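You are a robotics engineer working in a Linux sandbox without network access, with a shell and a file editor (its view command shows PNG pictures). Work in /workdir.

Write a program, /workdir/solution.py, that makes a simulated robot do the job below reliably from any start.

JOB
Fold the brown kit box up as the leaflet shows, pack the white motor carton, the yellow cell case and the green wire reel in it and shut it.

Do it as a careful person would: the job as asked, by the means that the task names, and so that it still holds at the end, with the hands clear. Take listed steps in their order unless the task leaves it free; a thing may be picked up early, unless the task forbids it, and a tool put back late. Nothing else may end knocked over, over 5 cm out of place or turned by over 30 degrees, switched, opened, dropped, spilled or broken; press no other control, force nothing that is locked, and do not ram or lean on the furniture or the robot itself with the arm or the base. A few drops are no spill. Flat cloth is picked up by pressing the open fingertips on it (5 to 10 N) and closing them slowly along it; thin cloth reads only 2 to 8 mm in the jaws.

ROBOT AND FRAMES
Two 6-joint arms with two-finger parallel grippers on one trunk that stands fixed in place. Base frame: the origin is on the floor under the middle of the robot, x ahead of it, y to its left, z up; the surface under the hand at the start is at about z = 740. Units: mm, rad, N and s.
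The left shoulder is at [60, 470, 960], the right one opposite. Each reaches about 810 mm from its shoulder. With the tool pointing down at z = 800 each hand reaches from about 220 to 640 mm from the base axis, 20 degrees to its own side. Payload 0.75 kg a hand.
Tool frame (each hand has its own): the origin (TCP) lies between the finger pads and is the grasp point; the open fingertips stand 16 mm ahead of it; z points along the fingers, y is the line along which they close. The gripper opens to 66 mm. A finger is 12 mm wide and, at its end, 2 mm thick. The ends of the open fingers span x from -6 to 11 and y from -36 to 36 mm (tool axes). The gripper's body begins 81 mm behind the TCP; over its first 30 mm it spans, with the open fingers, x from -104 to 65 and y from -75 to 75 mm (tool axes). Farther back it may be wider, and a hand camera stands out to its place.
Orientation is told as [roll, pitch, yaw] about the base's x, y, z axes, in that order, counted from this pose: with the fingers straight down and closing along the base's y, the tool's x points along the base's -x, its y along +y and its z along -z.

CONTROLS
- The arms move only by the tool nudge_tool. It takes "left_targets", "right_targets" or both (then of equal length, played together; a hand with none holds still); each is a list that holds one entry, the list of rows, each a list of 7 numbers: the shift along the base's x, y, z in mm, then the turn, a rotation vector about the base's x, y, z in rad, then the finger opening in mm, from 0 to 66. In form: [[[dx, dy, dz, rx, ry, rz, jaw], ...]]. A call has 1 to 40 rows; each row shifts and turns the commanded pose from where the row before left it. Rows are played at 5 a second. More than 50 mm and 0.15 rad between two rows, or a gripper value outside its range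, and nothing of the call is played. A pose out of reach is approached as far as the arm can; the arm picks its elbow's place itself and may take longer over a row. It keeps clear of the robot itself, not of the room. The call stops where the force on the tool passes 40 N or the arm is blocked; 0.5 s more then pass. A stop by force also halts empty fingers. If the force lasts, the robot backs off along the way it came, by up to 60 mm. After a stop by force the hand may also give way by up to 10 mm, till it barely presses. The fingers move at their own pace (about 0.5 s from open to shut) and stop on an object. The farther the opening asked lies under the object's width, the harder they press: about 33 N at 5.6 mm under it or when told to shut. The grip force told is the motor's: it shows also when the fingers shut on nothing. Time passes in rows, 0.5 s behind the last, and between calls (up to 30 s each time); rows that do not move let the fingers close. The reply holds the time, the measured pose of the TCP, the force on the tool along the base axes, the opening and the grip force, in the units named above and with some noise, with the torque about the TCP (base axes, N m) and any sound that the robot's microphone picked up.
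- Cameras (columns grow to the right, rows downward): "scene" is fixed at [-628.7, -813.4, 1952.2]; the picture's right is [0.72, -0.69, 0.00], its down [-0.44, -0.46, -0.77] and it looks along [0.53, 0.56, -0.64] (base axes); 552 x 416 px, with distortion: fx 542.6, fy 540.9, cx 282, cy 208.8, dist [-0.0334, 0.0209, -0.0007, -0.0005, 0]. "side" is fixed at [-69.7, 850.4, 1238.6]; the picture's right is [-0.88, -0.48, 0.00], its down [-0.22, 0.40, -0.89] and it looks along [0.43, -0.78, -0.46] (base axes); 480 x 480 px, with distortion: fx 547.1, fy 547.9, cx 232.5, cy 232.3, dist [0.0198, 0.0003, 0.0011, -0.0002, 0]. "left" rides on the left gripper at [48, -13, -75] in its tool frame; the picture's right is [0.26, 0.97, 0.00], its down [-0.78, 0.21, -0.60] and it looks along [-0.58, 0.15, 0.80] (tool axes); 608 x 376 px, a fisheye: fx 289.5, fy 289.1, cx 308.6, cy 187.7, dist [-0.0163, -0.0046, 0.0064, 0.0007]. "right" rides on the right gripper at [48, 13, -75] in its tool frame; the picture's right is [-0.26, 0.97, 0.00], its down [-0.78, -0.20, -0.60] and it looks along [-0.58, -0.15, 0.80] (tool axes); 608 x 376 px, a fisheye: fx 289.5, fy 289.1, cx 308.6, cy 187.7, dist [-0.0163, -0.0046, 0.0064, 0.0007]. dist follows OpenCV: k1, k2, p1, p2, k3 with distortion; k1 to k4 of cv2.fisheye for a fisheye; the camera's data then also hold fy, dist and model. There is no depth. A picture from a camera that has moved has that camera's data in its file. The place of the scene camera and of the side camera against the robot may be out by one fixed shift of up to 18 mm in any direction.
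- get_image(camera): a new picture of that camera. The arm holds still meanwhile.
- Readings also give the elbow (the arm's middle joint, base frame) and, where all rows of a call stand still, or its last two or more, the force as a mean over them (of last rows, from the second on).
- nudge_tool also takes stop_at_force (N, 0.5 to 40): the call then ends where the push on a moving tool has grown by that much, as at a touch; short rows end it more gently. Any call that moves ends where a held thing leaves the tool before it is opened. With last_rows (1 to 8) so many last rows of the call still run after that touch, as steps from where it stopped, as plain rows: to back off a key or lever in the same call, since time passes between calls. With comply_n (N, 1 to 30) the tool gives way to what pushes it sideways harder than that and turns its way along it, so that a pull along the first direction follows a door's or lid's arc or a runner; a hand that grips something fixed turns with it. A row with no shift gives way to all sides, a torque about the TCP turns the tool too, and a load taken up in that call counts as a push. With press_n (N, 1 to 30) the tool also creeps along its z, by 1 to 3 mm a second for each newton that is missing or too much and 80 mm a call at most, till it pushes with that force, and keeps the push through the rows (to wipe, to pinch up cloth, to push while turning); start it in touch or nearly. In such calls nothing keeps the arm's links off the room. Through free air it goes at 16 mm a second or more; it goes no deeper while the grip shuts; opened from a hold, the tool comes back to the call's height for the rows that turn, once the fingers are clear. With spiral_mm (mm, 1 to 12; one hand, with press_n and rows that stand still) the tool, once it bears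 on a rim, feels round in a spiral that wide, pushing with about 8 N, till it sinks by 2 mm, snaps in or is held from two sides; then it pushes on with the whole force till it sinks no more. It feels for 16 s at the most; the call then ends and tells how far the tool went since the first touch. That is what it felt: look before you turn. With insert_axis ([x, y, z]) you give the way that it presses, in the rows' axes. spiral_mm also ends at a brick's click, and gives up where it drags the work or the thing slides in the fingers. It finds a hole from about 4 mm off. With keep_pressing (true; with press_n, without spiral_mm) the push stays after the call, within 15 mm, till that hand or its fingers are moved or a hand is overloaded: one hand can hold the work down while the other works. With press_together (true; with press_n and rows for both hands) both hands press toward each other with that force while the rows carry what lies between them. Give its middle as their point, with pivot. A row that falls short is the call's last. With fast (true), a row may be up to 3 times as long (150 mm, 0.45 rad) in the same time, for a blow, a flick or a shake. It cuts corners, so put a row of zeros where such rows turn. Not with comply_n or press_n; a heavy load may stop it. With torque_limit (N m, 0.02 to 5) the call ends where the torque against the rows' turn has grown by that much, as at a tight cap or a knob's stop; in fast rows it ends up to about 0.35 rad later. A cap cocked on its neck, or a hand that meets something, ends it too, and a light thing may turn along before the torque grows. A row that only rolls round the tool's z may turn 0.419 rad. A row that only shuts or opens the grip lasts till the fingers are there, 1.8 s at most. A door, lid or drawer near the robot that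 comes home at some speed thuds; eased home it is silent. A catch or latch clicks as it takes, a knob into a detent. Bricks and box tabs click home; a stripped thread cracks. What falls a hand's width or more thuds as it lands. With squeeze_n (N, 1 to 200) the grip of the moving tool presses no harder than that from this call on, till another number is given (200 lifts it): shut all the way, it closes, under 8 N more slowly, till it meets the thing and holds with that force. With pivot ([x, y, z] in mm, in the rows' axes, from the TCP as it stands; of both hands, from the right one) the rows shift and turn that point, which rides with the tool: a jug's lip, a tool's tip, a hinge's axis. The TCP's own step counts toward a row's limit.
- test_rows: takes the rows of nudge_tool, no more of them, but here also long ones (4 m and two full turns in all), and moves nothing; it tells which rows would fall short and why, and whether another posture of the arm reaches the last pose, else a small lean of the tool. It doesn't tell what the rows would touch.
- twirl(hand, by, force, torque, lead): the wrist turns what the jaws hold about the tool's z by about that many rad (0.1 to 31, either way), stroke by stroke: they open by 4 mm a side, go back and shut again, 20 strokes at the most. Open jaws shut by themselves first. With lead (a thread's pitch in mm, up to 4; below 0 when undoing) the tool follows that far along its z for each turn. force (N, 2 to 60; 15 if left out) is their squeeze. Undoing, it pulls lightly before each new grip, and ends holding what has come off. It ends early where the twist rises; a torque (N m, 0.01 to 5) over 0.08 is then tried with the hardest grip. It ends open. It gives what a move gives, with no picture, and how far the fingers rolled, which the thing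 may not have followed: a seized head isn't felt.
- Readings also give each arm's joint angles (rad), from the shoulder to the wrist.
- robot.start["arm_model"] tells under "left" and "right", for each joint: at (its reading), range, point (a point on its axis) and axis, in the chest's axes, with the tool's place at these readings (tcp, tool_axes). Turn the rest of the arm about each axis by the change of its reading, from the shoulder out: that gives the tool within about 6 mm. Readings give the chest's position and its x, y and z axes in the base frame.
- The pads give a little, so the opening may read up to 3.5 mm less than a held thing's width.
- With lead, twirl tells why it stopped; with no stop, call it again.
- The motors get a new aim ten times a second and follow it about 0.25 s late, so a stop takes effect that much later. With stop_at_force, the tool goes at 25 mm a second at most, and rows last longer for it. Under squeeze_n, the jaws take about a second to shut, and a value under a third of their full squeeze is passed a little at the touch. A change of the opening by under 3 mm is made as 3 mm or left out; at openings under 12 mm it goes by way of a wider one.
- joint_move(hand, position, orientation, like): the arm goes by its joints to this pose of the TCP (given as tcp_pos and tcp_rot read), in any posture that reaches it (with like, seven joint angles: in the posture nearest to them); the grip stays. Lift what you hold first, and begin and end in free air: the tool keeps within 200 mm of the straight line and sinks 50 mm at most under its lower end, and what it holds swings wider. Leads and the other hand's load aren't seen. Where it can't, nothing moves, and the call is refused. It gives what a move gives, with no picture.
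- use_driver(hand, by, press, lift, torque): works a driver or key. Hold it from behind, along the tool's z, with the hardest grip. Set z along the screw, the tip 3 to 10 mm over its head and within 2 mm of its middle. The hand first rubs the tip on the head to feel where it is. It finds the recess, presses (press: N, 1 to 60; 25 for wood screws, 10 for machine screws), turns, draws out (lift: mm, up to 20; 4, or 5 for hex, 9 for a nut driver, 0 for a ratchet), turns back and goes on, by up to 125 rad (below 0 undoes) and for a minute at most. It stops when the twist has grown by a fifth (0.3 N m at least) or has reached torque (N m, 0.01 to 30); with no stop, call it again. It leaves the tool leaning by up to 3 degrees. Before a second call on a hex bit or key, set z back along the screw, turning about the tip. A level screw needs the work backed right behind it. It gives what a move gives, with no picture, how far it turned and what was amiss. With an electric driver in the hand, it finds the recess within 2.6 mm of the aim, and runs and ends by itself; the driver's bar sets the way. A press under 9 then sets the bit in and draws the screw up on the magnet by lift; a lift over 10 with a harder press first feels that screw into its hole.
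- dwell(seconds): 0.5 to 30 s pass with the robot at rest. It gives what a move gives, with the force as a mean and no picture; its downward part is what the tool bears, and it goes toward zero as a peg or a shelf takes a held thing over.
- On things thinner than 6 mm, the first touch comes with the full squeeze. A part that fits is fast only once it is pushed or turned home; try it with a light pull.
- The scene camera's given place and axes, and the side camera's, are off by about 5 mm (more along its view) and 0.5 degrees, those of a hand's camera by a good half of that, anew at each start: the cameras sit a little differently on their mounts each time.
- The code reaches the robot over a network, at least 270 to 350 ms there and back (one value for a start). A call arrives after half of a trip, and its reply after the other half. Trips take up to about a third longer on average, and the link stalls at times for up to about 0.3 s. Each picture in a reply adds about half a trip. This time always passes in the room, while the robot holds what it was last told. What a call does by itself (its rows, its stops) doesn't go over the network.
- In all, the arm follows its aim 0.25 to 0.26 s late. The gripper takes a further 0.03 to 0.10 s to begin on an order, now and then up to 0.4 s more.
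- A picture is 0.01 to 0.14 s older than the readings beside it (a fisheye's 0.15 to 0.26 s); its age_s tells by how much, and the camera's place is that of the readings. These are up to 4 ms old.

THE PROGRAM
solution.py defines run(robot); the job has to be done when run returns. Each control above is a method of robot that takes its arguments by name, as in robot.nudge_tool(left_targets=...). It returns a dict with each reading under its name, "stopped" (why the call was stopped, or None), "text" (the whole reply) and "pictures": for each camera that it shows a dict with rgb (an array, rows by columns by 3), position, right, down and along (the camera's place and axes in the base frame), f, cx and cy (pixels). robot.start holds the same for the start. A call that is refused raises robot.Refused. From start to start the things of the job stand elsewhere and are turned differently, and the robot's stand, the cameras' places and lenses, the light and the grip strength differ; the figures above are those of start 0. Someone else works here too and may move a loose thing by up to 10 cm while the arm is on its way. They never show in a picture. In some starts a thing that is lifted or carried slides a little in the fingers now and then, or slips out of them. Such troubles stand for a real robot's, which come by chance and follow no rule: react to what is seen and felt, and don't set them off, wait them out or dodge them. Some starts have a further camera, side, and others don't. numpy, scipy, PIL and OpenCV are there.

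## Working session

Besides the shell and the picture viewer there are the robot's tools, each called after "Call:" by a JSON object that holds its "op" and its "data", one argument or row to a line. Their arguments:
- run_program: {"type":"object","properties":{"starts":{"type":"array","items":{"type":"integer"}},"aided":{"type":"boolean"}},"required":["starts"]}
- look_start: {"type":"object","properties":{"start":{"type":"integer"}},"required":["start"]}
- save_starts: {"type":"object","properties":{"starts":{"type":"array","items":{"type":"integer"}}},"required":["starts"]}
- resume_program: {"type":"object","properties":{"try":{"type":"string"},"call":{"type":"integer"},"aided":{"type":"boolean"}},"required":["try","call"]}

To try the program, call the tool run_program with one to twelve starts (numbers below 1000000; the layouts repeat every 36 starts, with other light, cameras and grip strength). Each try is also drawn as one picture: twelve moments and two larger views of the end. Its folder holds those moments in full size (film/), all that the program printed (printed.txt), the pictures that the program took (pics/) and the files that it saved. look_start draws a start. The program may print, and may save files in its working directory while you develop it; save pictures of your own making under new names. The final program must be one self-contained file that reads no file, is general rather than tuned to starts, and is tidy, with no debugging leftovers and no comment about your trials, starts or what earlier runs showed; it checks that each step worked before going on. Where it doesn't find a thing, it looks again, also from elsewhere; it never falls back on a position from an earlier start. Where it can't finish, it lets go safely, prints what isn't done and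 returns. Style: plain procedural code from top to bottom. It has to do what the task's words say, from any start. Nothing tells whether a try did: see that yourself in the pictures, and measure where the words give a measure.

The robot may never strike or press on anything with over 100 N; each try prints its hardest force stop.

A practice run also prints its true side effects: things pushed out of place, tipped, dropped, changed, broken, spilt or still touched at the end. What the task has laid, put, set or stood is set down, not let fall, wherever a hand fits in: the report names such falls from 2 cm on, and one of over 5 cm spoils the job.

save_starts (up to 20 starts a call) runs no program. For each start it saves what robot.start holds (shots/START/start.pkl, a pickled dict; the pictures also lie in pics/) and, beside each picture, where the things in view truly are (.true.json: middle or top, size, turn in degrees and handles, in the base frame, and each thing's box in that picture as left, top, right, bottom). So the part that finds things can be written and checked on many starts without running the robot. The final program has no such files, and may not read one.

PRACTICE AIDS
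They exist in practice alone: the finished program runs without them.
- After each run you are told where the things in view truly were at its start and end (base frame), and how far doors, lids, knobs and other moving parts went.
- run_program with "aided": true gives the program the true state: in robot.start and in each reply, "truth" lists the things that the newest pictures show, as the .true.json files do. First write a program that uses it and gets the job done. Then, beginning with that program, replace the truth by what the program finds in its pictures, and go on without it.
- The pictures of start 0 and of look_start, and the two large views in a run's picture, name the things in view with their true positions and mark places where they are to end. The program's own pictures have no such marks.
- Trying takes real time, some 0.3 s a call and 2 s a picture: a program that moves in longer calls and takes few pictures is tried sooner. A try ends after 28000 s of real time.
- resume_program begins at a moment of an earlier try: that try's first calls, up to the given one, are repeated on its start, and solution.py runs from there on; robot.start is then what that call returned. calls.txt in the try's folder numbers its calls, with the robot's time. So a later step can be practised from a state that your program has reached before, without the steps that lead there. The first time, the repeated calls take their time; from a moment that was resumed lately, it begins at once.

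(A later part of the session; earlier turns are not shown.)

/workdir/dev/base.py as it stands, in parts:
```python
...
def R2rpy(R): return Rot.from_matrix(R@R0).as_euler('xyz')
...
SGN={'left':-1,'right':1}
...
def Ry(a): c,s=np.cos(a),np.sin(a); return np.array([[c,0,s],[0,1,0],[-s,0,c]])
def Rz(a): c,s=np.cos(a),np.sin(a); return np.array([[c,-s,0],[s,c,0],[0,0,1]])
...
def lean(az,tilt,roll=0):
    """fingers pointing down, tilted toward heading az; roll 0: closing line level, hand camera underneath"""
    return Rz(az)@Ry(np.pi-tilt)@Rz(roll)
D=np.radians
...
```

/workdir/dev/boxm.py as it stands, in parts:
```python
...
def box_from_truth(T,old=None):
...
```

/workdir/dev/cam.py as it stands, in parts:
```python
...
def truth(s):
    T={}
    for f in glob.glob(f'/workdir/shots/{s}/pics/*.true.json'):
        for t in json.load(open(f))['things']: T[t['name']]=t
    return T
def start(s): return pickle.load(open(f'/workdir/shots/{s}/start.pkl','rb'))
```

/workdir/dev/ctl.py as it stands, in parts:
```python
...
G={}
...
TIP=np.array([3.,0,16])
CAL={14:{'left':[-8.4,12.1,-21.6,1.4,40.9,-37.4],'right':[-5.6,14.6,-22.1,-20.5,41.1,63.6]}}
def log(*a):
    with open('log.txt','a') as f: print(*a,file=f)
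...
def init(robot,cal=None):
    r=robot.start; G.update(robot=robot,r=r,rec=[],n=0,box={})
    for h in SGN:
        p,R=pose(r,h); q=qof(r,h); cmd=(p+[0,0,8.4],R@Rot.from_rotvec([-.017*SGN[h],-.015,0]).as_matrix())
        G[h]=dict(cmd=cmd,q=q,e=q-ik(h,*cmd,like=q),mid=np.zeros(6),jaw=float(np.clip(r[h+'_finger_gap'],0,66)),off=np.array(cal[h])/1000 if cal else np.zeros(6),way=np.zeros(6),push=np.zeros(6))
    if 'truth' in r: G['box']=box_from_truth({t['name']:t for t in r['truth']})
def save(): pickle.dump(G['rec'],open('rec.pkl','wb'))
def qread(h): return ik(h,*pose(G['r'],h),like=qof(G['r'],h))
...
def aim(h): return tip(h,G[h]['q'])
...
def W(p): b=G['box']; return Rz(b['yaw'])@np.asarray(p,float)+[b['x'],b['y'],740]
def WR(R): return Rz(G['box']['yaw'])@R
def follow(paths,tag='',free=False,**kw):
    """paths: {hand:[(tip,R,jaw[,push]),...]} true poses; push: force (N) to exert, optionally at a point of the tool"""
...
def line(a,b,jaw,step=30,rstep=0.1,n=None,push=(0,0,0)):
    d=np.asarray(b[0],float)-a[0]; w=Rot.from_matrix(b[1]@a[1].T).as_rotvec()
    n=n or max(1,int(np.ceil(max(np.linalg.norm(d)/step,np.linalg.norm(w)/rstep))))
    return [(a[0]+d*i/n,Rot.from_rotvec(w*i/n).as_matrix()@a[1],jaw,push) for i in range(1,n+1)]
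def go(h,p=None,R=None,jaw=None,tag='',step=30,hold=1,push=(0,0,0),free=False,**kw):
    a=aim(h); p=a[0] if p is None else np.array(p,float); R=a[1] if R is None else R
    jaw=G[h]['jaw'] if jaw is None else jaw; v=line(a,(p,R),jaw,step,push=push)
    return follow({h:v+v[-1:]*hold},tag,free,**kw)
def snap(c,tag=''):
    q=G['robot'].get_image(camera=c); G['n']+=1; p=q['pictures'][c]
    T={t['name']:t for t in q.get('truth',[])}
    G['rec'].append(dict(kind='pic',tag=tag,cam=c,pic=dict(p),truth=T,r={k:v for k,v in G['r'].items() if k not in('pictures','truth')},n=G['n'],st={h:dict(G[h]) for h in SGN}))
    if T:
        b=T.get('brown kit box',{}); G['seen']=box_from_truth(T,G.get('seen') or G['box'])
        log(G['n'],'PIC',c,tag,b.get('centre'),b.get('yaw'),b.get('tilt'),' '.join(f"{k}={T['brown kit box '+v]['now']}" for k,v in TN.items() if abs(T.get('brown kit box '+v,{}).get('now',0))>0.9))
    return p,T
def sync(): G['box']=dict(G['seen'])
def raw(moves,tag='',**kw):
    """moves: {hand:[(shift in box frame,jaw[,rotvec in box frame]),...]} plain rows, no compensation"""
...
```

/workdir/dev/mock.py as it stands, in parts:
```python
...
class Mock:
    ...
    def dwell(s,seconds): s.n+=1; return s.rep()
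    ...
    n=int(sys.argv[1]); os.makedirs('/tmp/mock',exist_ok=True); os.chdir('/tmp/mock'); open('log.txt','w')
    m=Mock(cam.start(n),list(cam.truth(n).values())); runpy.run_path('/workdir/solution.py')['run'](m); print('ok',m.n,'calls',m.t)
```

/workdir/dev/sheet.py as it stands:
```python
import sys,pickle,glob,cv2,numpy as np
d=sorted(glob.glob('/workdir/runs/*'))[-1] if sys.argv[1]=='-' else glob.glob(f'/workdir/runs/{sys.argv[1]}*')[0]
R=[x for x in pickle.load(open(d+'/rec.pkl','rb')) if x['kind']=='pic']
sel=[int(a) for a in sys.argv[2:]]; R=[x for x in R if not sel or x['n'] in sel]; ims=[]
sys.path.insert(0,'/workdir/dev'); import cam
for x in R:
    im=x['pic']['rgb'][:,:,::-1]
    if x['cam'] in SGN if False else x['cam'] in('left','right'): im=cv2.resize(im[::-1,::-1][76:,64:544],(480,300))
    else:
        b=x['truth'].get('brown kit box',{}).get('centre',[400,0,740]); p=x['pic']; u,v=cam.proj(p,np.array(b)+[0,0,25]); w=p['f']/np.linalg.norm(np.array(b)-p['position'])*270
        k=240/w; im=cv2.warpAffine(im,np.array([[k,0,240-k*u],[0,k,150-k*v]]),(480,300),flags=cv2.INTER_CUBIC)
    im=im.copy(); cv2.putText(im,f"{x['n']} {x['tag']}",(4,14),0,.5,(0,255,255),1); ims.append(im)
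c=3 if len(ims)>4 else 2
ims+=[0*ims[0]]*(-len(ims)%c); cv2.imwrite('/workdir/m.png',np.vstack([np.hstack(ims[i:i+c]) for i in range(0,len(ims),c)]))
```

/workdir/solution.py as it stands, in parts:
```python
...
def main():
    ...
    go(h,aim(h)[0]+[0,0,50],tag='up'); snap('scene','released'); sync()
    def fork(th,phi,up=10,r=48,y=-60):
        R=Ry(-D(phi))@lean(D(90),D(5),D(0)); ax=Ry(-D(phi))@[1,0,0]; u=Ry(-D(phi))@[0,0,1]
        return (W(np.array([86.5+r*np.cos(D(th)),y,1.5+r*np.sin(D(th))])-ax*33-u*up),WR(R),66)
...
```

```bash
cd /workdir; cat $(ls -d runs/* | tail -1)/log.txt; python dev/sheet.py -
```

```text
1  r [1.4 190.7 69.3] d[1.4 0.7 -0.7] r[0.1 0.1 0.1] F[6 2 2] g0.0  
2  l [107.3 -28.8 61.6] d[-0.7 1.2 0.1] r[0.2 0.3 0.3] F[5 -8 2] g66.1  
3  l [108.8 -30.9 26.3] d[0.9 -0.9 -0.3] r[-0.1 0.3 -0.2] F[-1 1 3] g66.1  
4  l [112.8 -34.5 9.5] d[4.8 -4.5 -4.0] r[-1.0 -1.0 0.0] F[5 -6 2] g66.1  
5 down l [111.2 -32.5 0.1] d[3.2 -2.5 -1.5] r[-0.6 -0.6 -0.2] F[4 -7 7] g65.7  
6 press l [110.4 -31.7 -0.6] d[2.4 -1.7 -2.1] r[-0.4 -0.3 -0.3] F[3 -5 21] g65.4  
7 squeeze l [106.3 -31.6 -0.4] d[0.4 -1.6 -2.0] r[-0.6 -0.3 -0.5] F[7 -9 19] g56.6  
8 roll l [101.9 -31.9 14.2] d[2.4 -1.9 -3.0] r[-0.6 0.1 -1.1] F[13 -9 20] g52.4  
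9 PIC scene roll1 [400.0, -21.0, 741.0] 174.0 0 side+=37.1
10 open l [106.1 -29.4 17.1] d[2.5 0.6 -2.4] r[-0.3 0.0 -0.8] F[-7 11 7] g64.2  
11 up l [104.2 -27.0 74.9] d[0.6 3.0 5.4] r[0.2 -0.1 -0.6] F[2 -1 -5] g65.7  
12 PIC scene released [406.0, -22.0, 742.0] 174.0 0 side+=14.1
13  l [112.5 -58.7 79.6] d[-0.3 1.3 4.2] r[0.2 0.0 0.1] F[-4 8 -4] g65.7  
14  r [7.0 48.7 41.8] d[2.0 -1.3 1.8] r[0.1 0.2 -0.3] F[6 7 1] g0.0  
15  r [7.3 49.8 11.9] d[2.3 -0.2 -2.1] r[0.0 -0.5 0.1] F[1 1 3] g0.0  
16 pin r [8.6 51.2 4.9] d[3.6 1.2 -0.1] r[0.6 -0.8 0.1] F[1 1 1] g0.0 stopped in row 3 (right hand): the force on the tool passed its limit at 40 N (the readings are from after the stop); the commanded pose is now the measured one 
17 PIC left  [405.0, -24.0, 741.0] 174.0 0 side+=14.1
18  l [114.3 -64.5 39.9] d[3.4 -4.5 15.1] r[-1.7 -1.0 0.0] F[0 -1 3] g65.7  ["left hand out of reach, approached as far as the arm can: row 2 (row 2: the arm would meet the robot's body; short by 24.0 mm and 0.017 rad)"]
19 to90 l [56.9 -71.7 42.8] d[3.4 -11.7 10.8] r[-2.1 -0.5 -0.9] F[7 -8 1] g65.7  
20 PIC scene 90 [405.0, -24.0, 741.0] 174.0 0 side+=14.1
21 PIC left  [405.0, -24.0, 741.0] 174.0 0 side+=14.1
22 to90 l [54.9 -69.5 47.7] d[1.4 -9.5 13.2] r[-2.0 -0.5 -0.9] F[2 -1 -5] g65.7  
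23 PIC scene top90 [405.0, -24.0, 741.0] 174.0 0 side+=14.1
24 rel l [114.7 -66.9 70.7] d[3.4 -6.9 12.3] r[-1.8 -1.2 -0.2] F[-4 8 -3] g65.7  
25 PIC scene rel [405.0, -24.0, 741.0] 174.0 0 side+=14.1
26 again l [60.3 -71.0 45.6] d[1.1 -11.0 10.2] r[-2.2 -0.1 -0.7] F[7 -7 1] g65.7  
27 to120 l [39.0 -71.0 41.7] d[2.0 -11.0 11.6] r[-2.2 -0.5 -0.6] F[8 -8 1] g65.7  
28 PIC scene top120 [405.0, -24.0, 741.0] 174.0 0 side+=14.1
29 rel l [116.2 -67.7 70.8] d[4.8 -7.7 12.4] r[-1.9 -1.4 -0.2] F[-5 9 -3] g65.7  
30 PIC scene rel [405.0, -24.0, 741.0] 174.0 0 side+=14.1
31 again l [61.1 -70.6 46.7] d[2.0 -10.6 11.3] r[-2.3 -0.1 -0.6] F[7 -7 1] g65.7  
32 to145 l [27.3 -69.3 31.7] d[0.9 -9.3 11.3] r[-2.0 -0.5 -1.0] F[9 -9 2] g65.7  
33 PIC scene top145 [405.0, -24.0, 741.0] 174.0 0 side+=14.1
34 rel l [114.8 -66.7 70.6] d[3.5 -6.7 12.2] r[-1.8 -1.4 -0.2] F[-4 8 -3] g65.7  
35 PIC scene rel [405.0, -24.0, 741.0] 174.0 0 side+=14.1
36 again l [60.7 -70.1 46.9] d[1.6 -10.1 11.5] r[-2.2 -0.2 -0.7] F[7 -8 2] g65.7  
37 up l [60.6 -68.0 118.3] d[1.5 -8.0 12.9] r[-2.1 -0.5 -0.6] F[0 -0 -5] g65.7  
38 up r [-4.3 96.7 86.7] d[-7.2 -3.0 11.8] r[-0.8 1.1 0.0] F[-6 -7 -4] g0.0  
39 PIC left released [405.0, -24.0, 741.0] 174.0 0 side+=14.1
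40 PIC scene 20s [405.0, -24.0, 741.0] 174.0 0 side+=14.1
```

```bash
cd /workdir
python - <<'E'
s=open('/workdir/solution.py').read()
i=s.index("    def fork(")
s=s[:i]+'''    def fork(th,phi=-5,up=10,r=49,y=-55,push=0):
        R=Ry(-D(phi))@lean(D(90),D(5)); ax=Ry(-D(phi))@[1,0,0]; u=Ry(-D(phi))@[0,0,1]; e=Ry(-D(th))@[1,0,0]
        return (W(np.array([86.5,y,1.5])+r*e-ax*33-u*up),WR(R),66,WR(-push*e))
    a=fork(14,r=60,up=7); go(h,a[0]+[0,0,50],a[1],free=True)
    go(o,W([5,50,40]),free=True); go(o,W([5,50,14]),free=True); go(o,W([5,50,6]),push=(0,0,-14),step=3,tag='pin'); snap(h); sync()
    a=fork(14,r=58,up=7); go(h,a[0],free=True)
    follow({h:[fork(14,r=r,up=7,push=p) for r,p in((54,0),(51,2),(49,5),(49,5))]},'touch'); snap('scene','touch')
    follow({h:[fork(t,up=7,push=5) for t in np.r_[np.arange(18,51,4),50]]},'to50'); snap('scene','50')
    follow({h:[fork(t,up=7+(t-50)*.2,push=5-(t-50)*.12) for t in np.r_[np.arange(55,91,5),90]]},'to90'); snap('scene','90'); snap(h)
    def tipat(th,r=34): return fork(th,up=0,r=r)
    for top in(90,120,145,165):
        follow({h:[tipat(t) for t in np.r_[np.arange(90,top+1,5),top]]},f'to{top}'); snap('scene',f'top{top}')
        follow({h:[tipat(t) for t in np.arange(top,89,-10)]+[fork(90-k*8,up=15,r=49+k*2) for k in range(1,7)]},'rel'); snap('scene','rel'); 
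        follow({h:[fork(90-k*8,up=15,r=48) for k in range(6,0,-1)]},'again')
    go(h,aim(h)[0]+[0,0,70],tag='up'); go(o,aim(o)[0]+[0,-50,70],tag='up'); snap(h,'released'); G['robot'].dwell(seconds=20); snap('scene','20s')
'''
open('/workdir/solution.py','w').write(s)
E
python dev/mock.py 14
```

```text
call 36 {'hands 10 d405 rail'} [ 0.9  0.8  1.3 -0.   0.9 -0.7]
call 38 {'hands 10 d405 rail'} [ 1.1  0.6  1.6 -0.   0.8 -0.6]
call 41 {'hands 4 d405 rail'} [ 0.9  0.8  1.3 -0.   0.9 -0.7]
call 43 {'hands 4 d405 rail'} [ 1.1  0.6  1.6 -0.   0.8 -0.6]
ok 50 calls 48.4
```

```bash
cd /workdir; sed -i 's/W(\[5,50,/W([-5,65,/g; s/r=49,y=-55/r=49,y=-62/' solution.py; python dev/mock.py 14
```

```text
call 36 {'hands 13 d405 rail'} [ 0.9  0.7  1.4 -0.   0.9 -0.7]
call 38 {'hands 13 d405 rail'} [ 1.1  0.6  1.6 -0.   0.7 -0.6]
call 41 {'hands 5 d405 rail'} [ 0.9  0.8  1.3 -0.   0.8 -0.7]
call 43 {'hands 5 d405 rail'} [ 1.1  0.6  1.6 -0.   0.7 -0.6]
ok 50 calls 48.4
```

Call:
{"op": "run_program", "data": {
  "starts": [14],
  "aided": true
}}

```text
start 14: the program ran to its end; ended at 105 s after 50 calls; force stops 0; side effects: none; picture: runs/017_start14/film.png
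truly, at the start (base frame, mm): brown kit box middle [398.0, -18.0, 741.0], turned 173.0 degrees; white motor carton middle [512.0, 276.0, 755.0], turned -154.0 degrees; brown kit box inside top [398.0, -20.0, 743.0], turned 173.0 degrees; yellow cell case middle [334.0, -409.0, 751.0], turned -22.0 degrees; green wire reel middle [361.0, 366.0, 754.0], turned 20.0 degrees; brown kit box back wall middle [385.0, -133.0, 741.0], turned to -0.0 degrees (shut 90.0, open 0.0); brown kit box right back ear middle [274.0, -120.0, 741.0], turned to 0.0 degrees (shut 90.0, open 0.0); brown kit box right front ear middle [301.0, 111.0, 741.0], turned to -0.0 degrees (shut 90.0, open 0.0); brown kit box inner wall middle [418.0, 153.0, 741.0], turned to 0.0 degrees (shut 90.0, open 0.0); brown kit box wall top middle [415.0, 125.0, 741.0], turned to -0.0 degrees (shut 90.0, open 0.0); brown kit box front wall middle [411.0, 98.0, 741.0], turned to -0.0 degrees (shut 90.0, open 0.0); brown kit box lid middle [372.0, -244.0, 741.0], turned to 0.0 degrees (shut 90.0, open 0.0); brown kit box right lid wing middle [271.0, -235.0, 741.0], turned to 0.0 degrees (shut 90.0, open 0.0); brown kit box right side middle [288.0, -5.0, 741.0], turned to 0.0 degrees (shut 90.0, open 0.0); brown kit box left back ear middle [495.0, -146.0, 741.0], turned to 0.0 degrees (shut 90.0, open 0.0); brown kit box left lid wing middle [472.0, -259.0, 741.0], turned to 0.0 degrees (shut 90.0, open 0.0)
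truly, at the end (base frame, mm): brown kit box middle [412.0, -23.0, 741.0], turned 169.0 degrees; white motor carton middle [512.0, 276.0, 755.0], turned -154.0 degrees; brown kit box inside top [412.0, -25.0, 743.0], turned 169.0 degrees; yellow cell case middle [334.0, -409.0, 751.0], turned -22.0 degrees; green wire reel middle [361.0, 366.0, 754.0], turned 20.0 degrees; brown kit box back wall middle [390.0, -137.0, 742.0], turned to 0.0 degrees (shut 90.0, open 0.0); brown kit box right front ear middle [329.0, 112.0, 755.0], turned to 0.0 degrees (shut 90.0, open 0.0); brown kit box right back ear middle [285.0, -117.0, 755.0], turned to 0.0 degrees (shut 90.0, open 0.0); brown kit box left back ear middle [500.0, -157.0, 742.0], turned to 0.4 degrees (shut 90.0, open 0.0); brown kit box right side middle [307.0, -3.0, 755.0], turned to 32.7 degrees (shut 90.0, open 0.0); brown kit box lid middle [370.0, -246.0, 742.0], turned to -0.0 degrees (shut 90.0, open 0.0); brown kit box front wall middle [434.0, 91.0, 742.0], turned to 0.1 degrees (shut 90.0, open 0.0); brown kit box wall top middle [439.0, 119.0, 742.0], turned to -0.0 degrees (shut 90.0, open 0.0); brown kit box left lid wing middle [469.0, -268.0, 742.0], turned to -0.0 degrees (shut 90.0, open 0.0); brown kit box right lid wing middle [270.0, -231.0, 742.0], turned to 0.1 degrees (shut 90.0, open 0.0); brown kit box left side middle [521.0, -44.0, 742.0], turned to 0.1 degrees (shut 90.0, open 0.0)
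truly, parts that move: brown kit box back wall turns from 90 (shut) to 0 (open) degrees: -0 at the start, -0 to 0.3 on the way, 0 at the end; brown kit box right back ear turns from 90 (shut) to 0 (open) degrees: 0 at the start, 0 to 0 on the way, 0 at the end; brown kit box right front ear turns from 90 (shut) to 0 (open) degrees: -0 at the start, -0 to -0 on the way, 0 at the end; brown kit box inner wall turns from 90 (shut) to 0 (open) degrees: 0 at the start, 0 to 0 on the way, -0 at the end; brown kit box wall top turns from 90 (shut) to 0 (open) degrees: -0 at the start, -0 to -0 on the way, -0 at the end; brown kit box front wall turns from 90 (shut) to 0 (open) degrees: -0 at the start, -0 to 0.1 on the way, 0.1 at the end; brown kit box lid turns from 90 (shut) to 0 (open) degrees: 0 at the start, -0.2 to 0 on the way, -0 at the end; brown kit box right lid wing turns from 90 (shut) to 0 (open) degrees: 0 at the start, 0 to 0.1 on the way, 0.1 at the end
```

```bash
cd /workdir; cat $(ls -d runs/* | tail -1)/log.txt | tail -n +12; python dev/sheet.py -
```

```text
12 PIC scene released [401.0, -20.0, 741.0] 174.0 0 side+=14.7
13  l [111.0 -62.7 63.1] d[-0.2 -0.7 1.2] r[-0.1 -0.1 0.1] F[-6 8 -3] g65.7  
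14  r [-2.2 63.9 41.3] d[2.8 -1.1 1.3] r[-0.2 0.0 -0.0] F[6 7 2] g0.0  
15  r [-2.1 65.3 11.9] d[2.9 0.3 -2.1] r[0.3 0.0 0.4] F[2 2 3] g0.0  
16 pin r [-1.7 67.1 2.4] d[3.3 2.1 -3.6] r[1.2 -0.4 0.7] F[10 11 21] g0.0  
17 PIC left  [402.0, -18.0, 741.0] 174.0 0 side+=14.7
18  l [110.5 -64.0 9.6] d[1.2 -2.0 -1.8] r[-0.5 0.2 -0.2] F[-1 1 3] g65.7  
19 touch l [98.2 -64.4 9.1] d[-2.3 -2.4 -0.2] r[-0.4 0.1 -0.2] F[11 -9 3] g66.1  
20 PIC scene touch [405.0, -18.0, 741.0] 173.0 0 side+=12.8
21 to50 l [85.5 -67.4 28.4] d[1.0 -5.4 -6.6] r[-1.1 -0.3 -0.4] F[6 -4 -7] g66.1  
22 PIC scene 50 [408.0, -18.0, 742.0] 172.0 0 side+=36.8
23 to90 l [58.7 -60.3 38.1] d[6.4 1.7 -0.3] r[-0.6 -0.9 -0.8] F[13 -9 6] g66.1  
24 PIC scene 90 [416.0, -21.0, 741.0] 169.0 0 side+=63.0
25 PIC left  [416.0, -21.0, 741.0] 169.0 0 side+=63.2
26 to90 l [58.1 -59.6 36.9] d[4.5 2.4 -1.5] r[-0.0 -0.5 -0.2] F[-4 8 -3] g66.1  
27 PIC scene top90 [416.0, -21.0, 741.0] 169.0 0 side+=63.3
28 rel l [96.2 -62.7 32.1] d[-1.4 -0.7 1.9] r[0.1 0.1 -0.1] F[-7 8 -4] g65.7  
29 PIC scene rel [416.0, -21.0, 741.0] 169.0 0 side+=32.8
30 again l [58.1 -63.8 36.5] d[-0.9 -1.8 -0.4] r[0.1 0.1 -0.3] F[7 -7 2] g65.7  
31 to120 l [35.3 -62.6 34.7] d[-1.3 -0.6 0.8] r[0.1 -0.1 -0.3] F[7 -8 1] g65.7  
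32 PIC scene top120 [416.0, -21.0, 741.0] 169.0 0 side+=32.8
33 rel l [96.2 -60.7 31.6] d[-1.5 1.3 1.3] r[-0.0 0.1 -0.1] F[-6 8 -4] g65.7  
34 PIC scene rel [416.0, -21.0, 741.0] 169.0 0 side+=32.8
35 again l [57.4 -62.8 37.5] d[-1.6 -0.8 0.6] r[-0.1 0.0 -0.0] F[6 -7 2] g65.7  
36 to145 l [23.6 -60.1 27.3] d[-2.1 1.9 3.5] r[0.5 0.4 -0.2] F[3 -3 2] g65.7  
37 PIC scene top145 [416.0, -21.0, 741.0] 169.0 0 side+=32.8
38 rel l [96.1 -61.5 32.7] d[-1.6 0.5 2.5] r[0.2 0.2 0.1] F[-6 8 -4] g65.7  
39 PIC scene rel [416.0, -21.0, 741.0] 169.0 0 side+=32.8
40 again l [59.0 -63.0 38.4] d[-0.0 -1.0 1.5] r[0.2 0.1 -0.1] F[7 -7 1] g65.7  
41 to165 l [16.1 -59.0 16.8] d[-4.7 3.0 3.6] r[0.8 0.6 -0.3] F[0 1 3] g65.7  
42 PIC scene top165 [416.0, -20.0, 741.0] 169.0 0 side+=32.8
43 rel l [95.8 -62.5 33.0] d[-1.8 -0.5 2.7] r[-0.2 0.2 -0.0] F[-6 7 -5] g65.7  
44 PIC scene rel [416.0, -20.0, 741.0] 169.0 0 side+=32.8
45 again l [57.8 -62.7 38.4] d[-1.2 -0.7 1.4] r[0.4 0.2 -0.3] F[6 -8 1] g65.7  
46 up l [56.8 -62.9 109.9] d[-2.2 -0.9 2.9] r[0.2 -0.0 -0.4] F[0 -0 -5] g65.7  
47 up r [-10.9 115.2 77.2] d[-1.5 -1.0 1.2] r[-0.1 0.1 0.1] F[-7 -7 -4] g0.0  
48 PIC left released [412.0, -23.0, 741.0] 169.0 0 side+=32.7
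49 PIC scene 20s [412.0, -23.0, 741.0] 169.0 0 side+=32.7
```

```bash
cd /workdir; head -5 runs/017_start14/calls.txt; tail -3 runs/017_start14/calls.txt; ls -la --time-style=full-iso runs/017_start14 | head; ls -la --time-style=full-iso runs/017_start14/pics | sed -n '4p;$p'
python - <<'E'
import re
s=open('/workdir/dev/ctl.py').read()
s+='''
def resume(robot,run,n):
    import glob
    rec=pickle.load(open(glob.glob(f'/workdir/runs/{run}*/rec.pkl')[0],'rb')); x=[x for x in rec if x['n']==n][-1]
    G.update(robot=robot,r=x['r'],rec=[],n=n,**{h:dict(x['st'][h]) for h in SGN}); G['box']={}
    for y in rec:
        if y['n']<=n and y['kind']=='pic' and y['truth']: G['box']=box_from_truth(y['truth'],G['box'])
    G['seen']=dict(G['box']); G['rec']=[y for y in rec if y['n']<=n and y['kind']=='pic'][-1:]
def wait(s): G['robot'].dwell(seconds=s); G['n']+=1
def gap(h): return float(np.clip(G['r'][h+'_finger_gap'],0,66))
def look(tag='',c='scene'): snap(c,tag); sync()
'''
s=s.replace("def save(): pickle","def save(): log('wall',round(time.time()-T0)); pickle").replace("G={}\n","G={}; T0=time.time()\n",1)
open('/workdir/dev/ctl.py','w').write(s)
E
cat > solution.py <<'E'
import sys; sys.path.insert(0,'/workdir/dev')
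from ctl import *
def run(robot):
    init(robot,CAL[14])
    try: main()
    finally: save()
def drag(goal):
    spots={'left':np.array([0,-110,3.]),'right':np.array([0,200,3.])}; Rs={'left':lean(D(100),D(10),D(90)),'right':lean(D(-100),D(10),D(-90))}
    for h in('right','left'): go(h,W(spots[h]+[0,0,40]),WR(Rs[h]),0,free=True)
    follow({h:line(aim(h),(W(spots[h]+[0,0,1]),aim(h)[1]),0,8)+[(W(spots[h]),aim(h)[1],0,(0,0,-7))]*2 for h in SGN},'down')
    a=dict(G['box']); paths={h:[] for h in SGN}
    for k in np.r_[np.linspace(0,1,11)[1:],1]:
        G['box']={**a,**{n:a[n]+k*(goal[n]-a[n]) for n in goal}}
        for h in SGN: paths[h].append((W(spots[h]),WR(Rs[h]),0,(0,0,-7)))
    follow(paths,'drag'); follow({h:line(aim(h),(aim(h)[0]+[0,0,50],aim(h)[1]),0,15) for h in SGN},'up'); look('dragged')
def ratchet(h,hinge,out,L,base,top):
    """hinge: point in box frame, out: heading of the flat flap"""
    B=Rz(out); th=0
    def at(g,phi,jaw,d,z=3,push=15):
        R=B@Ry(-phi)@base; ax=B@Ry(-phi)@[1,0,0]; sg=np.sign(R[:,1]@ax)
        return (W(np.array([*hinge,0])+B@[-d,0,z]+ax*g/2),WR(R),jaw,(0,0,-push),TIP+[0,-sg*g/2*(phi>0),0])
    for stage in range(4):
        d=min(66-L*np.cos(th)-(7 if stage else 5),28); a=at(66,D(-2.5),66,d)
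        if stage==0: go(h,a[0]+[0,0,70],a[1],66,free=True); go(h,a[0]+[0,0,25],free=True)
        go(h,a[0]+[0,0,10],a[1],66,free=True); go(h,a[0],push=(0,0,-4),step=4,tag='down'); follow({h:[a,a]},'press')
        follow({h:[at(g,D(-2.5),0,d) for g in np.linspace(66,d+L*np.cos(th),6)]},'squeeze',squeeze_n=10)
        for p in np.arange(0,top,top/3):
            g=gap(h)+2; follow({h:[at(g,D(q),0,d) for q in p+np.array([1,2,3,3])*top/9]},f'roll{p+top/3:.0f}')
            if stage>=2: snap('scene')
        snap('scene',f'top{stage}'); g=gap(h)+2
        follow({h:[at(g+(66-g)*i/4,D(top),g+(66-g)*i/4,d) for i in range(1,5)]+[at(66,D(p),66,d,push=15*p/top) for p in np.linspace(top,10,5)[1:]]+[at(66,D(5),66,d,z=12,push=0)]*2},'open')
        look('rel'); th=G['box']['side+']
        if g<7: break
    go(h,aim(h)[0]+[0,0,70],tag='up')
def main():
    drag(dict(x=385,y=55,yaw=np.pi))
    ratchet('left',(86.5,-10),0,49,lean(D(90),D(6)),42)
E
python dev/mock.py 14
```

```text
1 7.1 s nudge_tool
2 11.6 s nudge_tool
3 13.0 s nudge_tool
4 14.2 s nudge_tool
5 15.9 s nudge_tool
48 83.0 s get_image
49 104.0 s dwell
50 104.3 s get_image
total 12864
drwxr-xr-x  4 agent agent     4096 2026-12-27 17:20:17.012603802 +0000 .
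drwxr-xr-x 17 agent agent     4096 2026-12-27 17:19:29.308602059 +0000 ..
-rw-r--r--  1 agent agent     1020 1970-01-01 00:00:00.000000000 +0000 calls.txt
drwxr-xr-x  2 agent agent     4096 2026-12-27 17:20:16.992603801 +0000 film
-rw-r--r--  1 agent agent  1290649 1970-01-01 00:00:00.000000000 +0000 film.png
-rw-r--r--  1 agent agent     3518 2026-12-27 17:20:12.976603655 +0000 log.txt
drwxr-xr-x  2 agent agent     4096 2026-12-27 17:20:12.959735648 +0000 pics
-rw-r--r--  1 agent agent        0 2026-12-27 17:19:29.654038039 +0000 printed.txt
-rw-r--r--  1 agent agent 11846328 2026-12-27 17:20:12.984603655 +0000 rec.pkl
-rw-r--r-- 1 agent agent    271 1970-01-01 00:00:00.000000000 +0000 000_left.json
-rw-r--r-- 1 agent agent 370212 1970-01-01 00:00:00.000000000 +0000 059_scene.png
call 7 {'hands 18 d405 d405'} [ 1.1  0.7  1.4 -0.   0.9 -0.5]
call 8 {'hands 14 d405 d405'} [ 1.1  0.7  1.4 -0.   0.8 -0.5]
call 9 {'hands 17 d405 d405'} [ 1.1  0.8  1.4 -0.   0.8 -0.5]
call 10 {'hands 19 d405 d405'} [ 1.1  0.8  1.4 -0.   0.8 -0.6]
call 13 {'hands 7 d405 f-'} [ 1.   1.   1.   0.2  1.2 -0.8]
call 14 {'left limit[1]', 'hands 6 d405 f-'} [ 0.9  1.2  0.7  0.4  1.5 -0.8]Traceback (most recent call last):
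  File "/workdir/dev/mock.py", line 36, in <module>
    m=Mock(cam.start(n),list(cam.truth(n).values())); runpy.run_path('/workdir/solution.py')['run'](m); print('ok',m.n,'calls',m.t)
                                                      ~~~~~~~~~~~~~~~~~~~~~~~~~~~~~~~~~~~~~~~~~~~~~^^^
  File "/workdir/solution.py", line 5, in run
    try: main()
         ~~~~^^
  File "/workdir/solution.py", line 37, in main
    ratchet('left',(86.5,-10),0,49,lean(D(90),D(6)),42)
    ~~~~~~~^^^^^^^^^^^^^^^^^^^^^^^^^^^^^^^^^^^^^^^^^^^^
  File "/workdir/solution.py", line 28, in ratchet
    g=gap(h)+2; follow({h:[at(g,D(q),0,d) for q in p+np.array([1,2,3,3])*top/9]},f'roll{p+top/3:.0f}')
                ~~~~~~^^^^^^^^^^^^^^^^^^^^^^^^^^^^^^^^^^^^^^^^^^^^^^^^^^^^^^^^^^^^^^^^^^^^^^^^^^^^^^^^
  File "/workdir/dev/ctl.py", line 32, in follow
    if q is None: raise RuntimeError(f'{tag}: {h} cannot reach {p}')
                  ^^^^^^^^^^^^^^^^^^^^^^^^^^^^^^^^^^^^^^^^^^^^^^^^^^
RuntimeError: roll42: left cannot reach [324.21   0.56 743.61]
```

```bash
cd /workdir; python - <<'E'
s=open('/workdir/dev/ctl.py').read()
s=s.replace("def sync(): G['box']=dict(G['seen'])","def sync():\n    if not hasattr(G['robot'],'rep'): G['box']=dict(G['seen'])")
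open('/workdir/dev/ctl.py','w').write(s)
s=open('/workdir/solution.py').read()
s=s.replace("    ratchet('left'","    go('right',W([0,280,90]),jaw=66,free=True)\n    ratchet('left'")
open('/workdir/solution.py','w').write(s)
E
python dev/mock.py 14
```

```text
ok 20 calls 29.400000000000006
```

Call:
{"op": "run_program", "data": {
  "starts": [14],
  "aided": true
}}

```text
start 14: the program ran to its end; ended at 110 s after 56 calls; force stops 1, the hardest at 40 N; side effects: none; picture: runs/018_start14/film.png
truly, at the start (base frame, mm): brown kit box middle [398.0, -18.0, 741.0], turned 173.0 degrees; white motor carton middle [512.0, 276.0, 755.0], turned -154.0 degrees; brown kit box inside top [398.0, -20.0, 743.0], turned 173.0 degrees; yellow cell case middle [334.0, -409.0, 751.0], turned -22.0 degrees; green wire reel middle [361.0, 366.0, 754.0], turned 20.0 degrees; brown kit box back wall middle [385.0, -133.0, 741.0], turned to -0.0 degrees (shut 90.0, open 0.0); brown kit box right back ear middle [274.0, -120.0, 741.0], turned to 0.0 degrees (shut 90.0, open 0.0); brown kit box right front ear middle [301.0, 111.0, 741.0], turned to -0.0 degrees (shut 90.0, open 0.0); brown kit box inner wall middle [418.0, 153.0, 741.0], turned to 0.0 degrees (shut 90.0, open 0.0); brown kit box wall top middle [415.0, 125.0, 741.0], turned to -0.0 degrees (shut 90.0, open 0.0); brown kit box front wall middle [411.0, 98.0, 741.0], turned to -0.0 degrees (shut 90.0, open 0.0); brown kit box lid middle [372.0, -244.0, 741.0], turned to 0.0 degrees (shut 90.0, open 0.0); brown kit box right lid wing middle [271.0, -235.0, 741.0], turned to 0.0 degrees (shut 90.0, open 0.0); brown kit box right side middle [288.0, -5.0, 741.0], turned to 0.0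 degrees (shut 90.0, open 0.0); brown kit box left back ear middle [495.0, -146.0, 741.0], turned to 0.0 degrees (shut 90.0, open 0.0); brown kit box left lid wing middle [472.0, -259.0, 741.0], turned to 0.0 degrees (shut 90.0, open 0.0)
truly, at the end (base frame, mm): brown kit box middle [396.0, 45.0, 742.0], turned -177.0 degrees; white motor carton middle [512.0, 276.0, 755.0], turned -154.0 degrees; brown kit box inside top [396.0, 43.0, 743.0], turned -177.0 degrees; yellow cell case middle [334.0, -409.0, 751.0], turned -22.0 degrees; green wire reel middle [361.0, 366.0, 754.0], turned 20.0 degrees; brown kit box right side middle [289.0, 39.0, 755.0], turned to 33.3 degrees (shut 90.0, open 0.0); brown kit box lid middle [407.0, -182.0, 741.0], turned to 0.0 degrees (shut 90.0, open 0.0); brown kit box lid flap middle [413.0, -289.0, 742.0], turned to 0.1 degrees (shut 90.0, open 0.0); brown kit box right lid wing middle [307.0, -191.0, 742.0], turned to 0.3 degrees (shut 90.0, open 0.0); brown kit box right front ear middle [284.0, 157.0, 755.0], turned to 0.1 degrees (shut 90.0, open 0.0); brown kit box right back ear middle [295.0, -76.0, 755.0], turned to 0.0 degrees (shut 90.0, open 0.0); brown kit box left lid wing middle [509.0, -181.0, 742.0], turned to 0.2 degrees (shut 90.0, open 0.0); brown kit box front wall middle [391.0, 161.0, 742.0], turned to 0.1 degrees (shut 90.0, open 0.0); brown kit box back wall middle [402.0, -71.0, 742.0], turned to -0.0 degrees (shut 90.0, open 0.0); brown kit box wall top middle [389.0, 189.0, 742.0], turned to 0.1 degrees (shut 90.0, open 0.0); brown kit box inner wall middle [388.0, 216.0, 742.0], turned to 0.0 degrees (shut 90.0, open 0.0)
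truly, parts that move: brown kit box back wall turns from 90 (shut) to 0 (open) degrees: -0 at the start, -0 to 0.6 on the way, -0 at the end; brown kit box right back ear turns from 90 (shut) to 0 (open) degrees: 0 at the start, 0 to 0.1 on the way, 0 at the end; brown kit box right front ear turns from 90 (shut) to 0 (open) degrees: -0 at the start, -0 to 0.1 on the way, 0.1 at the end; brown kit box inner wall turns from 90 (shut) to 0 (open) degrees: 0 at the start, 0 to 0 on the way, 0 at the end; brown kit box wall top turns from 90 (shut) to 0 (open) degrees: -0 at the start, -0 to 0.2 on the way, 0.1 at the end; brown kit box front wall turns from 90 (shut) to 0 (open) degrees: -0 at the start, -0 to 0.4 on the way, 0.1 at the end; brown kit box lid turns from 90 (shut) to 0 (open) degrees: 0 at the start, -0.1 to 0 on the way, 0 at the end; brown kit box right lid wing turns from 90 (shut) to 0 (open) degrees: 0 at the start, 0 to 0.4 on the way, 0.3 at the end
```

```bash
cd /workdir; cat $(ls -d runs/* | tail -1)/log.txt | cut -c1-200; python dev/sheet.py -
```

```text
1  r [1.2 202.4 41.7] d[1.2 2.4 -1.3] r[0.1 -0.1 -0.2] F[1 -1 3] g0.0  
2  l [-0.7 -110.3 43.0] d[-0.7 -0.3 0.0] r[0.0 0.3 0.2] F[7 -5 2] g0.0  
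3 down l [0.1 -111.2 0.7] d[0.1 -1.2 -2.3] r[0.1 -0.2 0.0] F[0 -2 15] g0.0 | r [0.8 202.4 1.4] d[0.8 2.4 -1.6] r[0.3 -0.2 0.0] F[2 2 13] g0.0  
4 drag l [1.4 -108.8 1.9] d[1.4 1.2 -1.1] r[0.1 0.2 -0.4] F[-7 7 -1] g0.0 | r [-1.1 202.3 1.8] d[-1.1 2.3 -1.2] r[0.4 -0.2 -0.3] F[6 9 9] g0.0  
5 up l [-0.1 -108.7 52.8] d[-0.1 1.3 -0.2] r[0.1 0.1 0.0] F[1 -2 -5] g0.0 | r [-1.1 197.9 55.2] d[-1.1 -2.1 2.2] r[-0.2 0.5 -0.1] F[1 2 -4] g0.0  
6 PIC scene dragged [388.0, 49.0, 742.0] 179.0 0 
7  r [1.2 278.3 91.0] d[1.2 -1.7 1.0] r[-0.2 0.1 0.2] F[-7 -6 -4] g65.7  
8  l [108.1 -8.7 71.0] d[0.6 1.3 -0.6] r[0.0 0.1 -0.2] F[4 -9 1] g66.1  
9  l [107.8 -9.2 26.1] d[0.3 0.8 -0.5] r[-0.3 -0.1 0.0] F[-2 2 2] g66.1  
10  l [108.7 -10.0 11.7] d[1.3 -0.0 0.2] r[-0.0 -0.1 0.0] F[0 2 3] g66.1  
11 down l [109.1 -11.8 -0.4] d[1.6 -1.8 -1.9] r[-0.3 -0.2 0.0] F[2 -3 9] g65.7  
12 press l [108.9 -11.8 -0.7] d[1.5 -1.8 -2.2] r[-0.4 -0.1 -0.1] F[2 -3 20] g65.7  
13 squeeze l [105.3 -12.0 -0.3] d[0.3 -2.0 -1.9] r[-0.3 -0.1 -0.5] F[6 -10 19] g55.5  
14 roll14 l [103.5 -12.2 7.4] d[1.1 -2.2 -2.6] r[-0.5 -0.2 -0.7] F[8 -10 20] g54.7  
15 roll28 l [102.7 -12.4 12.8] d[3.1 -2.4 -3.6] r[-0.5 -0.3 -0.9] F[10 -7 18] g49.4  
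16 roll42 l [100.7 -10.5 15.3] d[7.1 -0.5 -4.9] r[-1.0 6.9 -0.9] F[-5 7 0] g48.6 stopped in row 4 (left hand): the force on the tool passed its limit at 40 N (the readings are from after the stop); th
17 PIC scene top0 [393.0, 49.0, 741.0] -180.0 0 side+=12.9
18 open l [102.8 -5.9 26.6] d[-4.6 4.1 11.8] r[1.7 1.5 -0.6] F[-5 9 -3] g66.1  
19 PIC scene rel [395.0, 48.0, 741.0] -180.0 0 side+=12.9
20  l [105.0 -6.2 24.4] d[-4.5 3.8 12.8] r[1.5 1.8 -0.7] F[-6 8 -3] g66.1  
21 down l [108.5 -11.8 5.1] d[-1.0 -1.8 3.5] r[0.1 0.7 -0.7] F[0 -0 3] g66.1  
22 press l [109.9 -13.2 -0.2] d[0.4 -3.2 -1.8] r[-0.2 0.4 -0.7] F[-1 2 12] g66.1  
23 squeeze l [106.1 -13.8 -0.3] d[0.2 -3.8 -2.0] r[-0.5 0.2 -0.9] F[7 -10 12] g44.8  
24 roll14 l [100.9 -11.9 6.6] d[1.7 -1.9 -2.1] r[0.0 0.3 -1.2] F[8 -7 8] g44.1  
25 roll28 l [96.6 -11.5 11.4] d[-0.2 -1.5 -2.5] r[0.4 0.8 -1.2] F[8 -5 8] g44.1  
26 roll42 l [92.8 -12.0 15.9] d[-0.8 -2.0 -2.5] r[0.7 1.1 -1.1] F[10 -8 10] g43.3  
27 PIC scene top1 [397.0, 46.0, 741.0] -179.0 0 side+=59.1
28 open l [105.3 -5.4 25.9] d[-4.1 4.6 11.0] r[1.6 1.2 -0.6] F[-5 8 -5] g66.1  
29 PIC scene rel [401.0, 46.0, 741.0] -179.0 0 side+=27.8
30  l [104.5 -6.1 22.8] d[-5.0 3.9 11.3] r[1.3 1.3 -0.6] F[-5 8 -5] g66.1  
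31 down l [108.9 -11.3 3.3] d[-0.6 -1.3 1.7] r[0.0 0.5 -0.2] F[-1 2 3] g66.1  
32 press l [110.2 -11.8 0.7] d[0.7 -1.8 -0.9] r[-0.2 0.4 -0.5] F[1 -1 13] g66.1  
33 squeeze l [107.0 -12.7 1.0] d[1.0 -2.7 -0.8] r[-0.5 0.2 -0.9] F[6 -8 15] g42.2  
34 roll14 l [102.7 -10.6 8.4] d[4.7 -0.6 0.1] r[0.0 -0.5 -0.7] F[8 -9 16] g41.8  
35 PIC scene  [395.0, 45.0, 741.0] -179.0 0 side+=30.1
36 roll28 l [99.3 -10.8 13.5] d[3.5 -0.8 0.2] r[0.2 0.1 -0.9] F[11 -10 15] g41.8  
37 PIC scene  [395.0, 45.0, 741.0] -179.0 0 side+=43.4
38 roll42 l [94.8 -10.9 17.7] d[2.0 -0.9 -0.0] r[0.5 0.7 -0.9] F[11 -9 14] g41.4  
39 PIC scene  [396.0, 45.0, 741.0] -178.0 0 side+=56.9
40 PIC scene top2 [396.0, 45.0, 741.0] -178.0 0 side+=56.9
41 open l [108.5 -5.7 23.3] d[-0.9 4.3 8.4] r[1.1 0.4 -0.1] F[-6 9 -4] g66.1  
42 PIC scene rel [398.0, 44.0, 741.0] -178.0 0 side+=28.9
43  l [107.2 -6.6 18.8] d[-2.3 3.4 7.3] r[1.0 0.7 -0.3] F[-5 8 -4] g66.1  
44 down l [110.0 -11.3 0.9] d[0.5 -1.3 -0.6] r[-0.3 0.0 -0.2] F[-0 -1 5] g66.1  
45 press l [110.5 -11.4 0.3] d[1.1 -1.4 -1.2] r[-0.3 0.1 -0.5] F[0 3 16] g65.7  
46 squeeze l [106.2 -12.4 0.6] d[0.2 -2.4 -1.1] r[-0.9 -0.1 -0.6] F[5 -7 15] g41.4  
47 roll14 l [102.5 -11.2 7.6] d[4.9 -1.2 -0.7] r[-0.4 -0.8 -0.6] F[8 -9 17] g41.0  
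48 PIC scene  [393.0, 45.0, 741.0] -178.0 0 side+=38.3
49 roll28 l [99.3 -11.2 12.1] d[3.8 -1.2 -1.0] r[-0.1 -0.4 -1.1] F[10 -8 15] g41.0  
50 PIC scene  [394.0, 45.0, 741.0] -177.0 0 side+=52.2
51 roll42 l [94.8 -11.3 16.0] d[2.3 -1.3 -1.4] r[0.5 0.0 -1.2] F[11 -9 15] g41.0  
52 PIC scene  [394.0, 45.0, 741.0] -177.0 0 side+=65.7
53 PIC scene top3 [395.0, 45.0, 741.0] -177.0 0 side+=65.8
54 open l [109.1 -6.8 20.7] d[-0.2 3.2 5.8] r[0.9 0.1 -0.0] F[-6 8 -4] g65.7  
55 PIC scene rel [396.0, 45.0, 742.0] -177.0 0 side+=33.3
56 up l [108.1 -5.2 91.4] d[-1.3 4.8 6.6] r[0.4 0.2 -0.0] F[0 -1 -6] g65.7  
wall 44
```

```bash
cd /workdir
cat > solution.py <<'E'
import sys; sys.path.insert(0,'/workdir/dev')
from ctl import *
def run(robot):
    resume(robot,'018',7) if 't' not in robot.start or robot.start['t']>0 else init(robot,CAL[14])
    try: main()
    finally: save()
def fold(h,name,hinge,out,L,base,top):
    B=Rz(out); H=np.array([*hinge,1.5])
    def at(g,phi,jaw,d,z=1.5,push=15):
        R=B@Ry(-phi)@base; ax=B@Ry(-phi)@[1,0,0]; sg=np.sign(R[:,1]@ax)
        return (W(H+B@[-d,0,z]+ax*g/2),WR(R),jaw,(0,0,-push),TIP+[0,-sg*g/2*(phi>0),0])
    d=11; a=at(66,D(-2.5),66,d)
    go(h,a[0]+[0,0,70],a[1],66,free=True); go(h,a[0]+[0,0,25],free=True)
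    go(h,a[0]+[0,0,10],a[1],66,free=True); go(h,a[0],push=(0,0,-4),step=4,tag='down'); follow({h:[a,a]},'press')
    follow({h:[at(g,D(-2.5),0,d) for g in np.linspace(66,d+L,6)]},'squeeze',squeeze_n=10); g=gap(h)+2
    follow({h:[at(g-p/10,D(p),0,d) for p in(1,5,10,15,20,25,28,28)]},'roll'); snap('scene'); g=gap(h)+2
    follow({h:[at(g+(66-g)*i/3,D(28),g+(66-g)*i/3,d) for i in range(1,4)]+[at(66,D(p),66,d,push=15*p/28) for p in(22,16,10,5,0)]+[at(66,0,66,d,push=0)]},'open'); look('rel')
    th=G['box'][name]; u=L*np.sin(th)-1
    def rise(t,jaw=0):
        g=u/np.tan(t)+3*np.sin(t); return (W(H+B@[L*np.cos(t)+1.5*np.sin(t)-g/2,0,L*np.sin(t)-u+1]),WR(B@base),jaw)
    follow({h:[rise(th,66)]*2+[rise(th,0)]*5},'squeeze',squeeze_n=12); snap('scene')
    for a,b in((th,D(45)),(D(45),D(90))):
        follow({h:[rise(t) for t in np.r_[np.linspace(a,b,8)[1:],b]]},'rise',squeeze_n=20); snap('scene')
    def turn(t,jaw=0,r=L-u): T=B@Ry(np.pi/2-t); return (W(H+T@[0,0,r]),WR(T@base),jaw,(0,0,-2))
    follow({h:[turn(D(90))]*3},'grip',squeeze_n=200); snap('scene')
    for tp in(110,135):
        follow({h:[turn(D(t)) for t in np.r_[np.arange(95,tp+1,5),tp]]},'over'); snap('scene')
        follow({h:[turn(D(t)) for t in np.r_[np.arange(tp,79,-5),80]]},'back'); snap('scene')
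        follow({h:[turn(D(80),50)]*4},'open'); look('rel'); follow({h:[turn(D(80),50,25)]*2+[turn(D(80),0,25)]*4+[turn(D(90),0,25)]*2},'regrip'); u=24
        turn.__defaults__=(0,25)
    follow({h:[turn(D(85),50)]*4},'open'); go(h,aim(h)[0]+[0,0,70],tag='up'); look(); wait(20); look()
def main():
    fold('left','side+',(86.5,-30),0,49,lean(D(90),D(8)),42)
E
cat >> dev/mock.py <<'E'
E
python - <<'E'
s=open('/workdir/dev/mock.py').read()
s=s.replace("    m=Mock(cam.start(n),list(cam.truth(n).values())); runpy","""    st=cam.start(n); T=list(cam.truth(n).values())
    if len(sys.argv)>2:
        rec=pickle.load(open(glob.glob(f'/workdir/runs/{sys.argv[2]}*/rec.pkl')[0],'rb')); x=[x for x in rec if x['n']==int(sys.argv[3])][-1]; st={**st,**x['r']}
        for h in SGN: st[h+'_tcp_pos']=x['st'][h]['cmd'][0]; st[h+'_tcp_rot']=R2rpy(x['st'][h]['cmd'][1])
    m=Mock(st,T); runpy""")
open('/workdir/dev/mock.py','w').write(s)
s=open('/workdir/solution.py').read()
s=s.replace("th=G['box'][name];","th=max(G['box'][name],.2);")
open('/workdir/solution.py','w').write(s)
E
python dev/mock.py 14 018 7
```

```text
Traceback (most recent call last):
  File "/workdir/dev/mock.py", line 40, in <module>
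    m=Mock(st,T); runpy.run_path('/workdir/solution.py')['run'](m); print('ok',m.n,'calls',m.t)
                  ~~~~~~~~~~~~~~~~~~~~~~~~~~~~~~~~~~~~~~~~~~~~~^^^
  File "/workdir/solution.py", line 5, in run
    try: main()
         ~~~~^^
  File "/workdir/solution.py", line 33, in main
    fold('left','side+',(86.5,-30),0,49,lean(D(90),D(8)),42)
    ~~~~^^^^^^^^^^^^^^^^^^^^^^^^^^^^^^^^^^^^^^^^^^^^^^^^^^^^
  File "/workdir/solution.py", line 18, in fold
    th=max(G['box'][name],.2); u=L*np.sin(th)-1
           ~~~~~~~~^^^^^^
KeyError: 'side+'
```

```bash
cd /workdir; sed -i "s/max(G\['box'\]\[name\],.2)/max(G['box'].get(name,0),.2)/" solution.py; python dev/mock.py 14 018 7
```

```text
ok 37 calls 28.60000000000001
```

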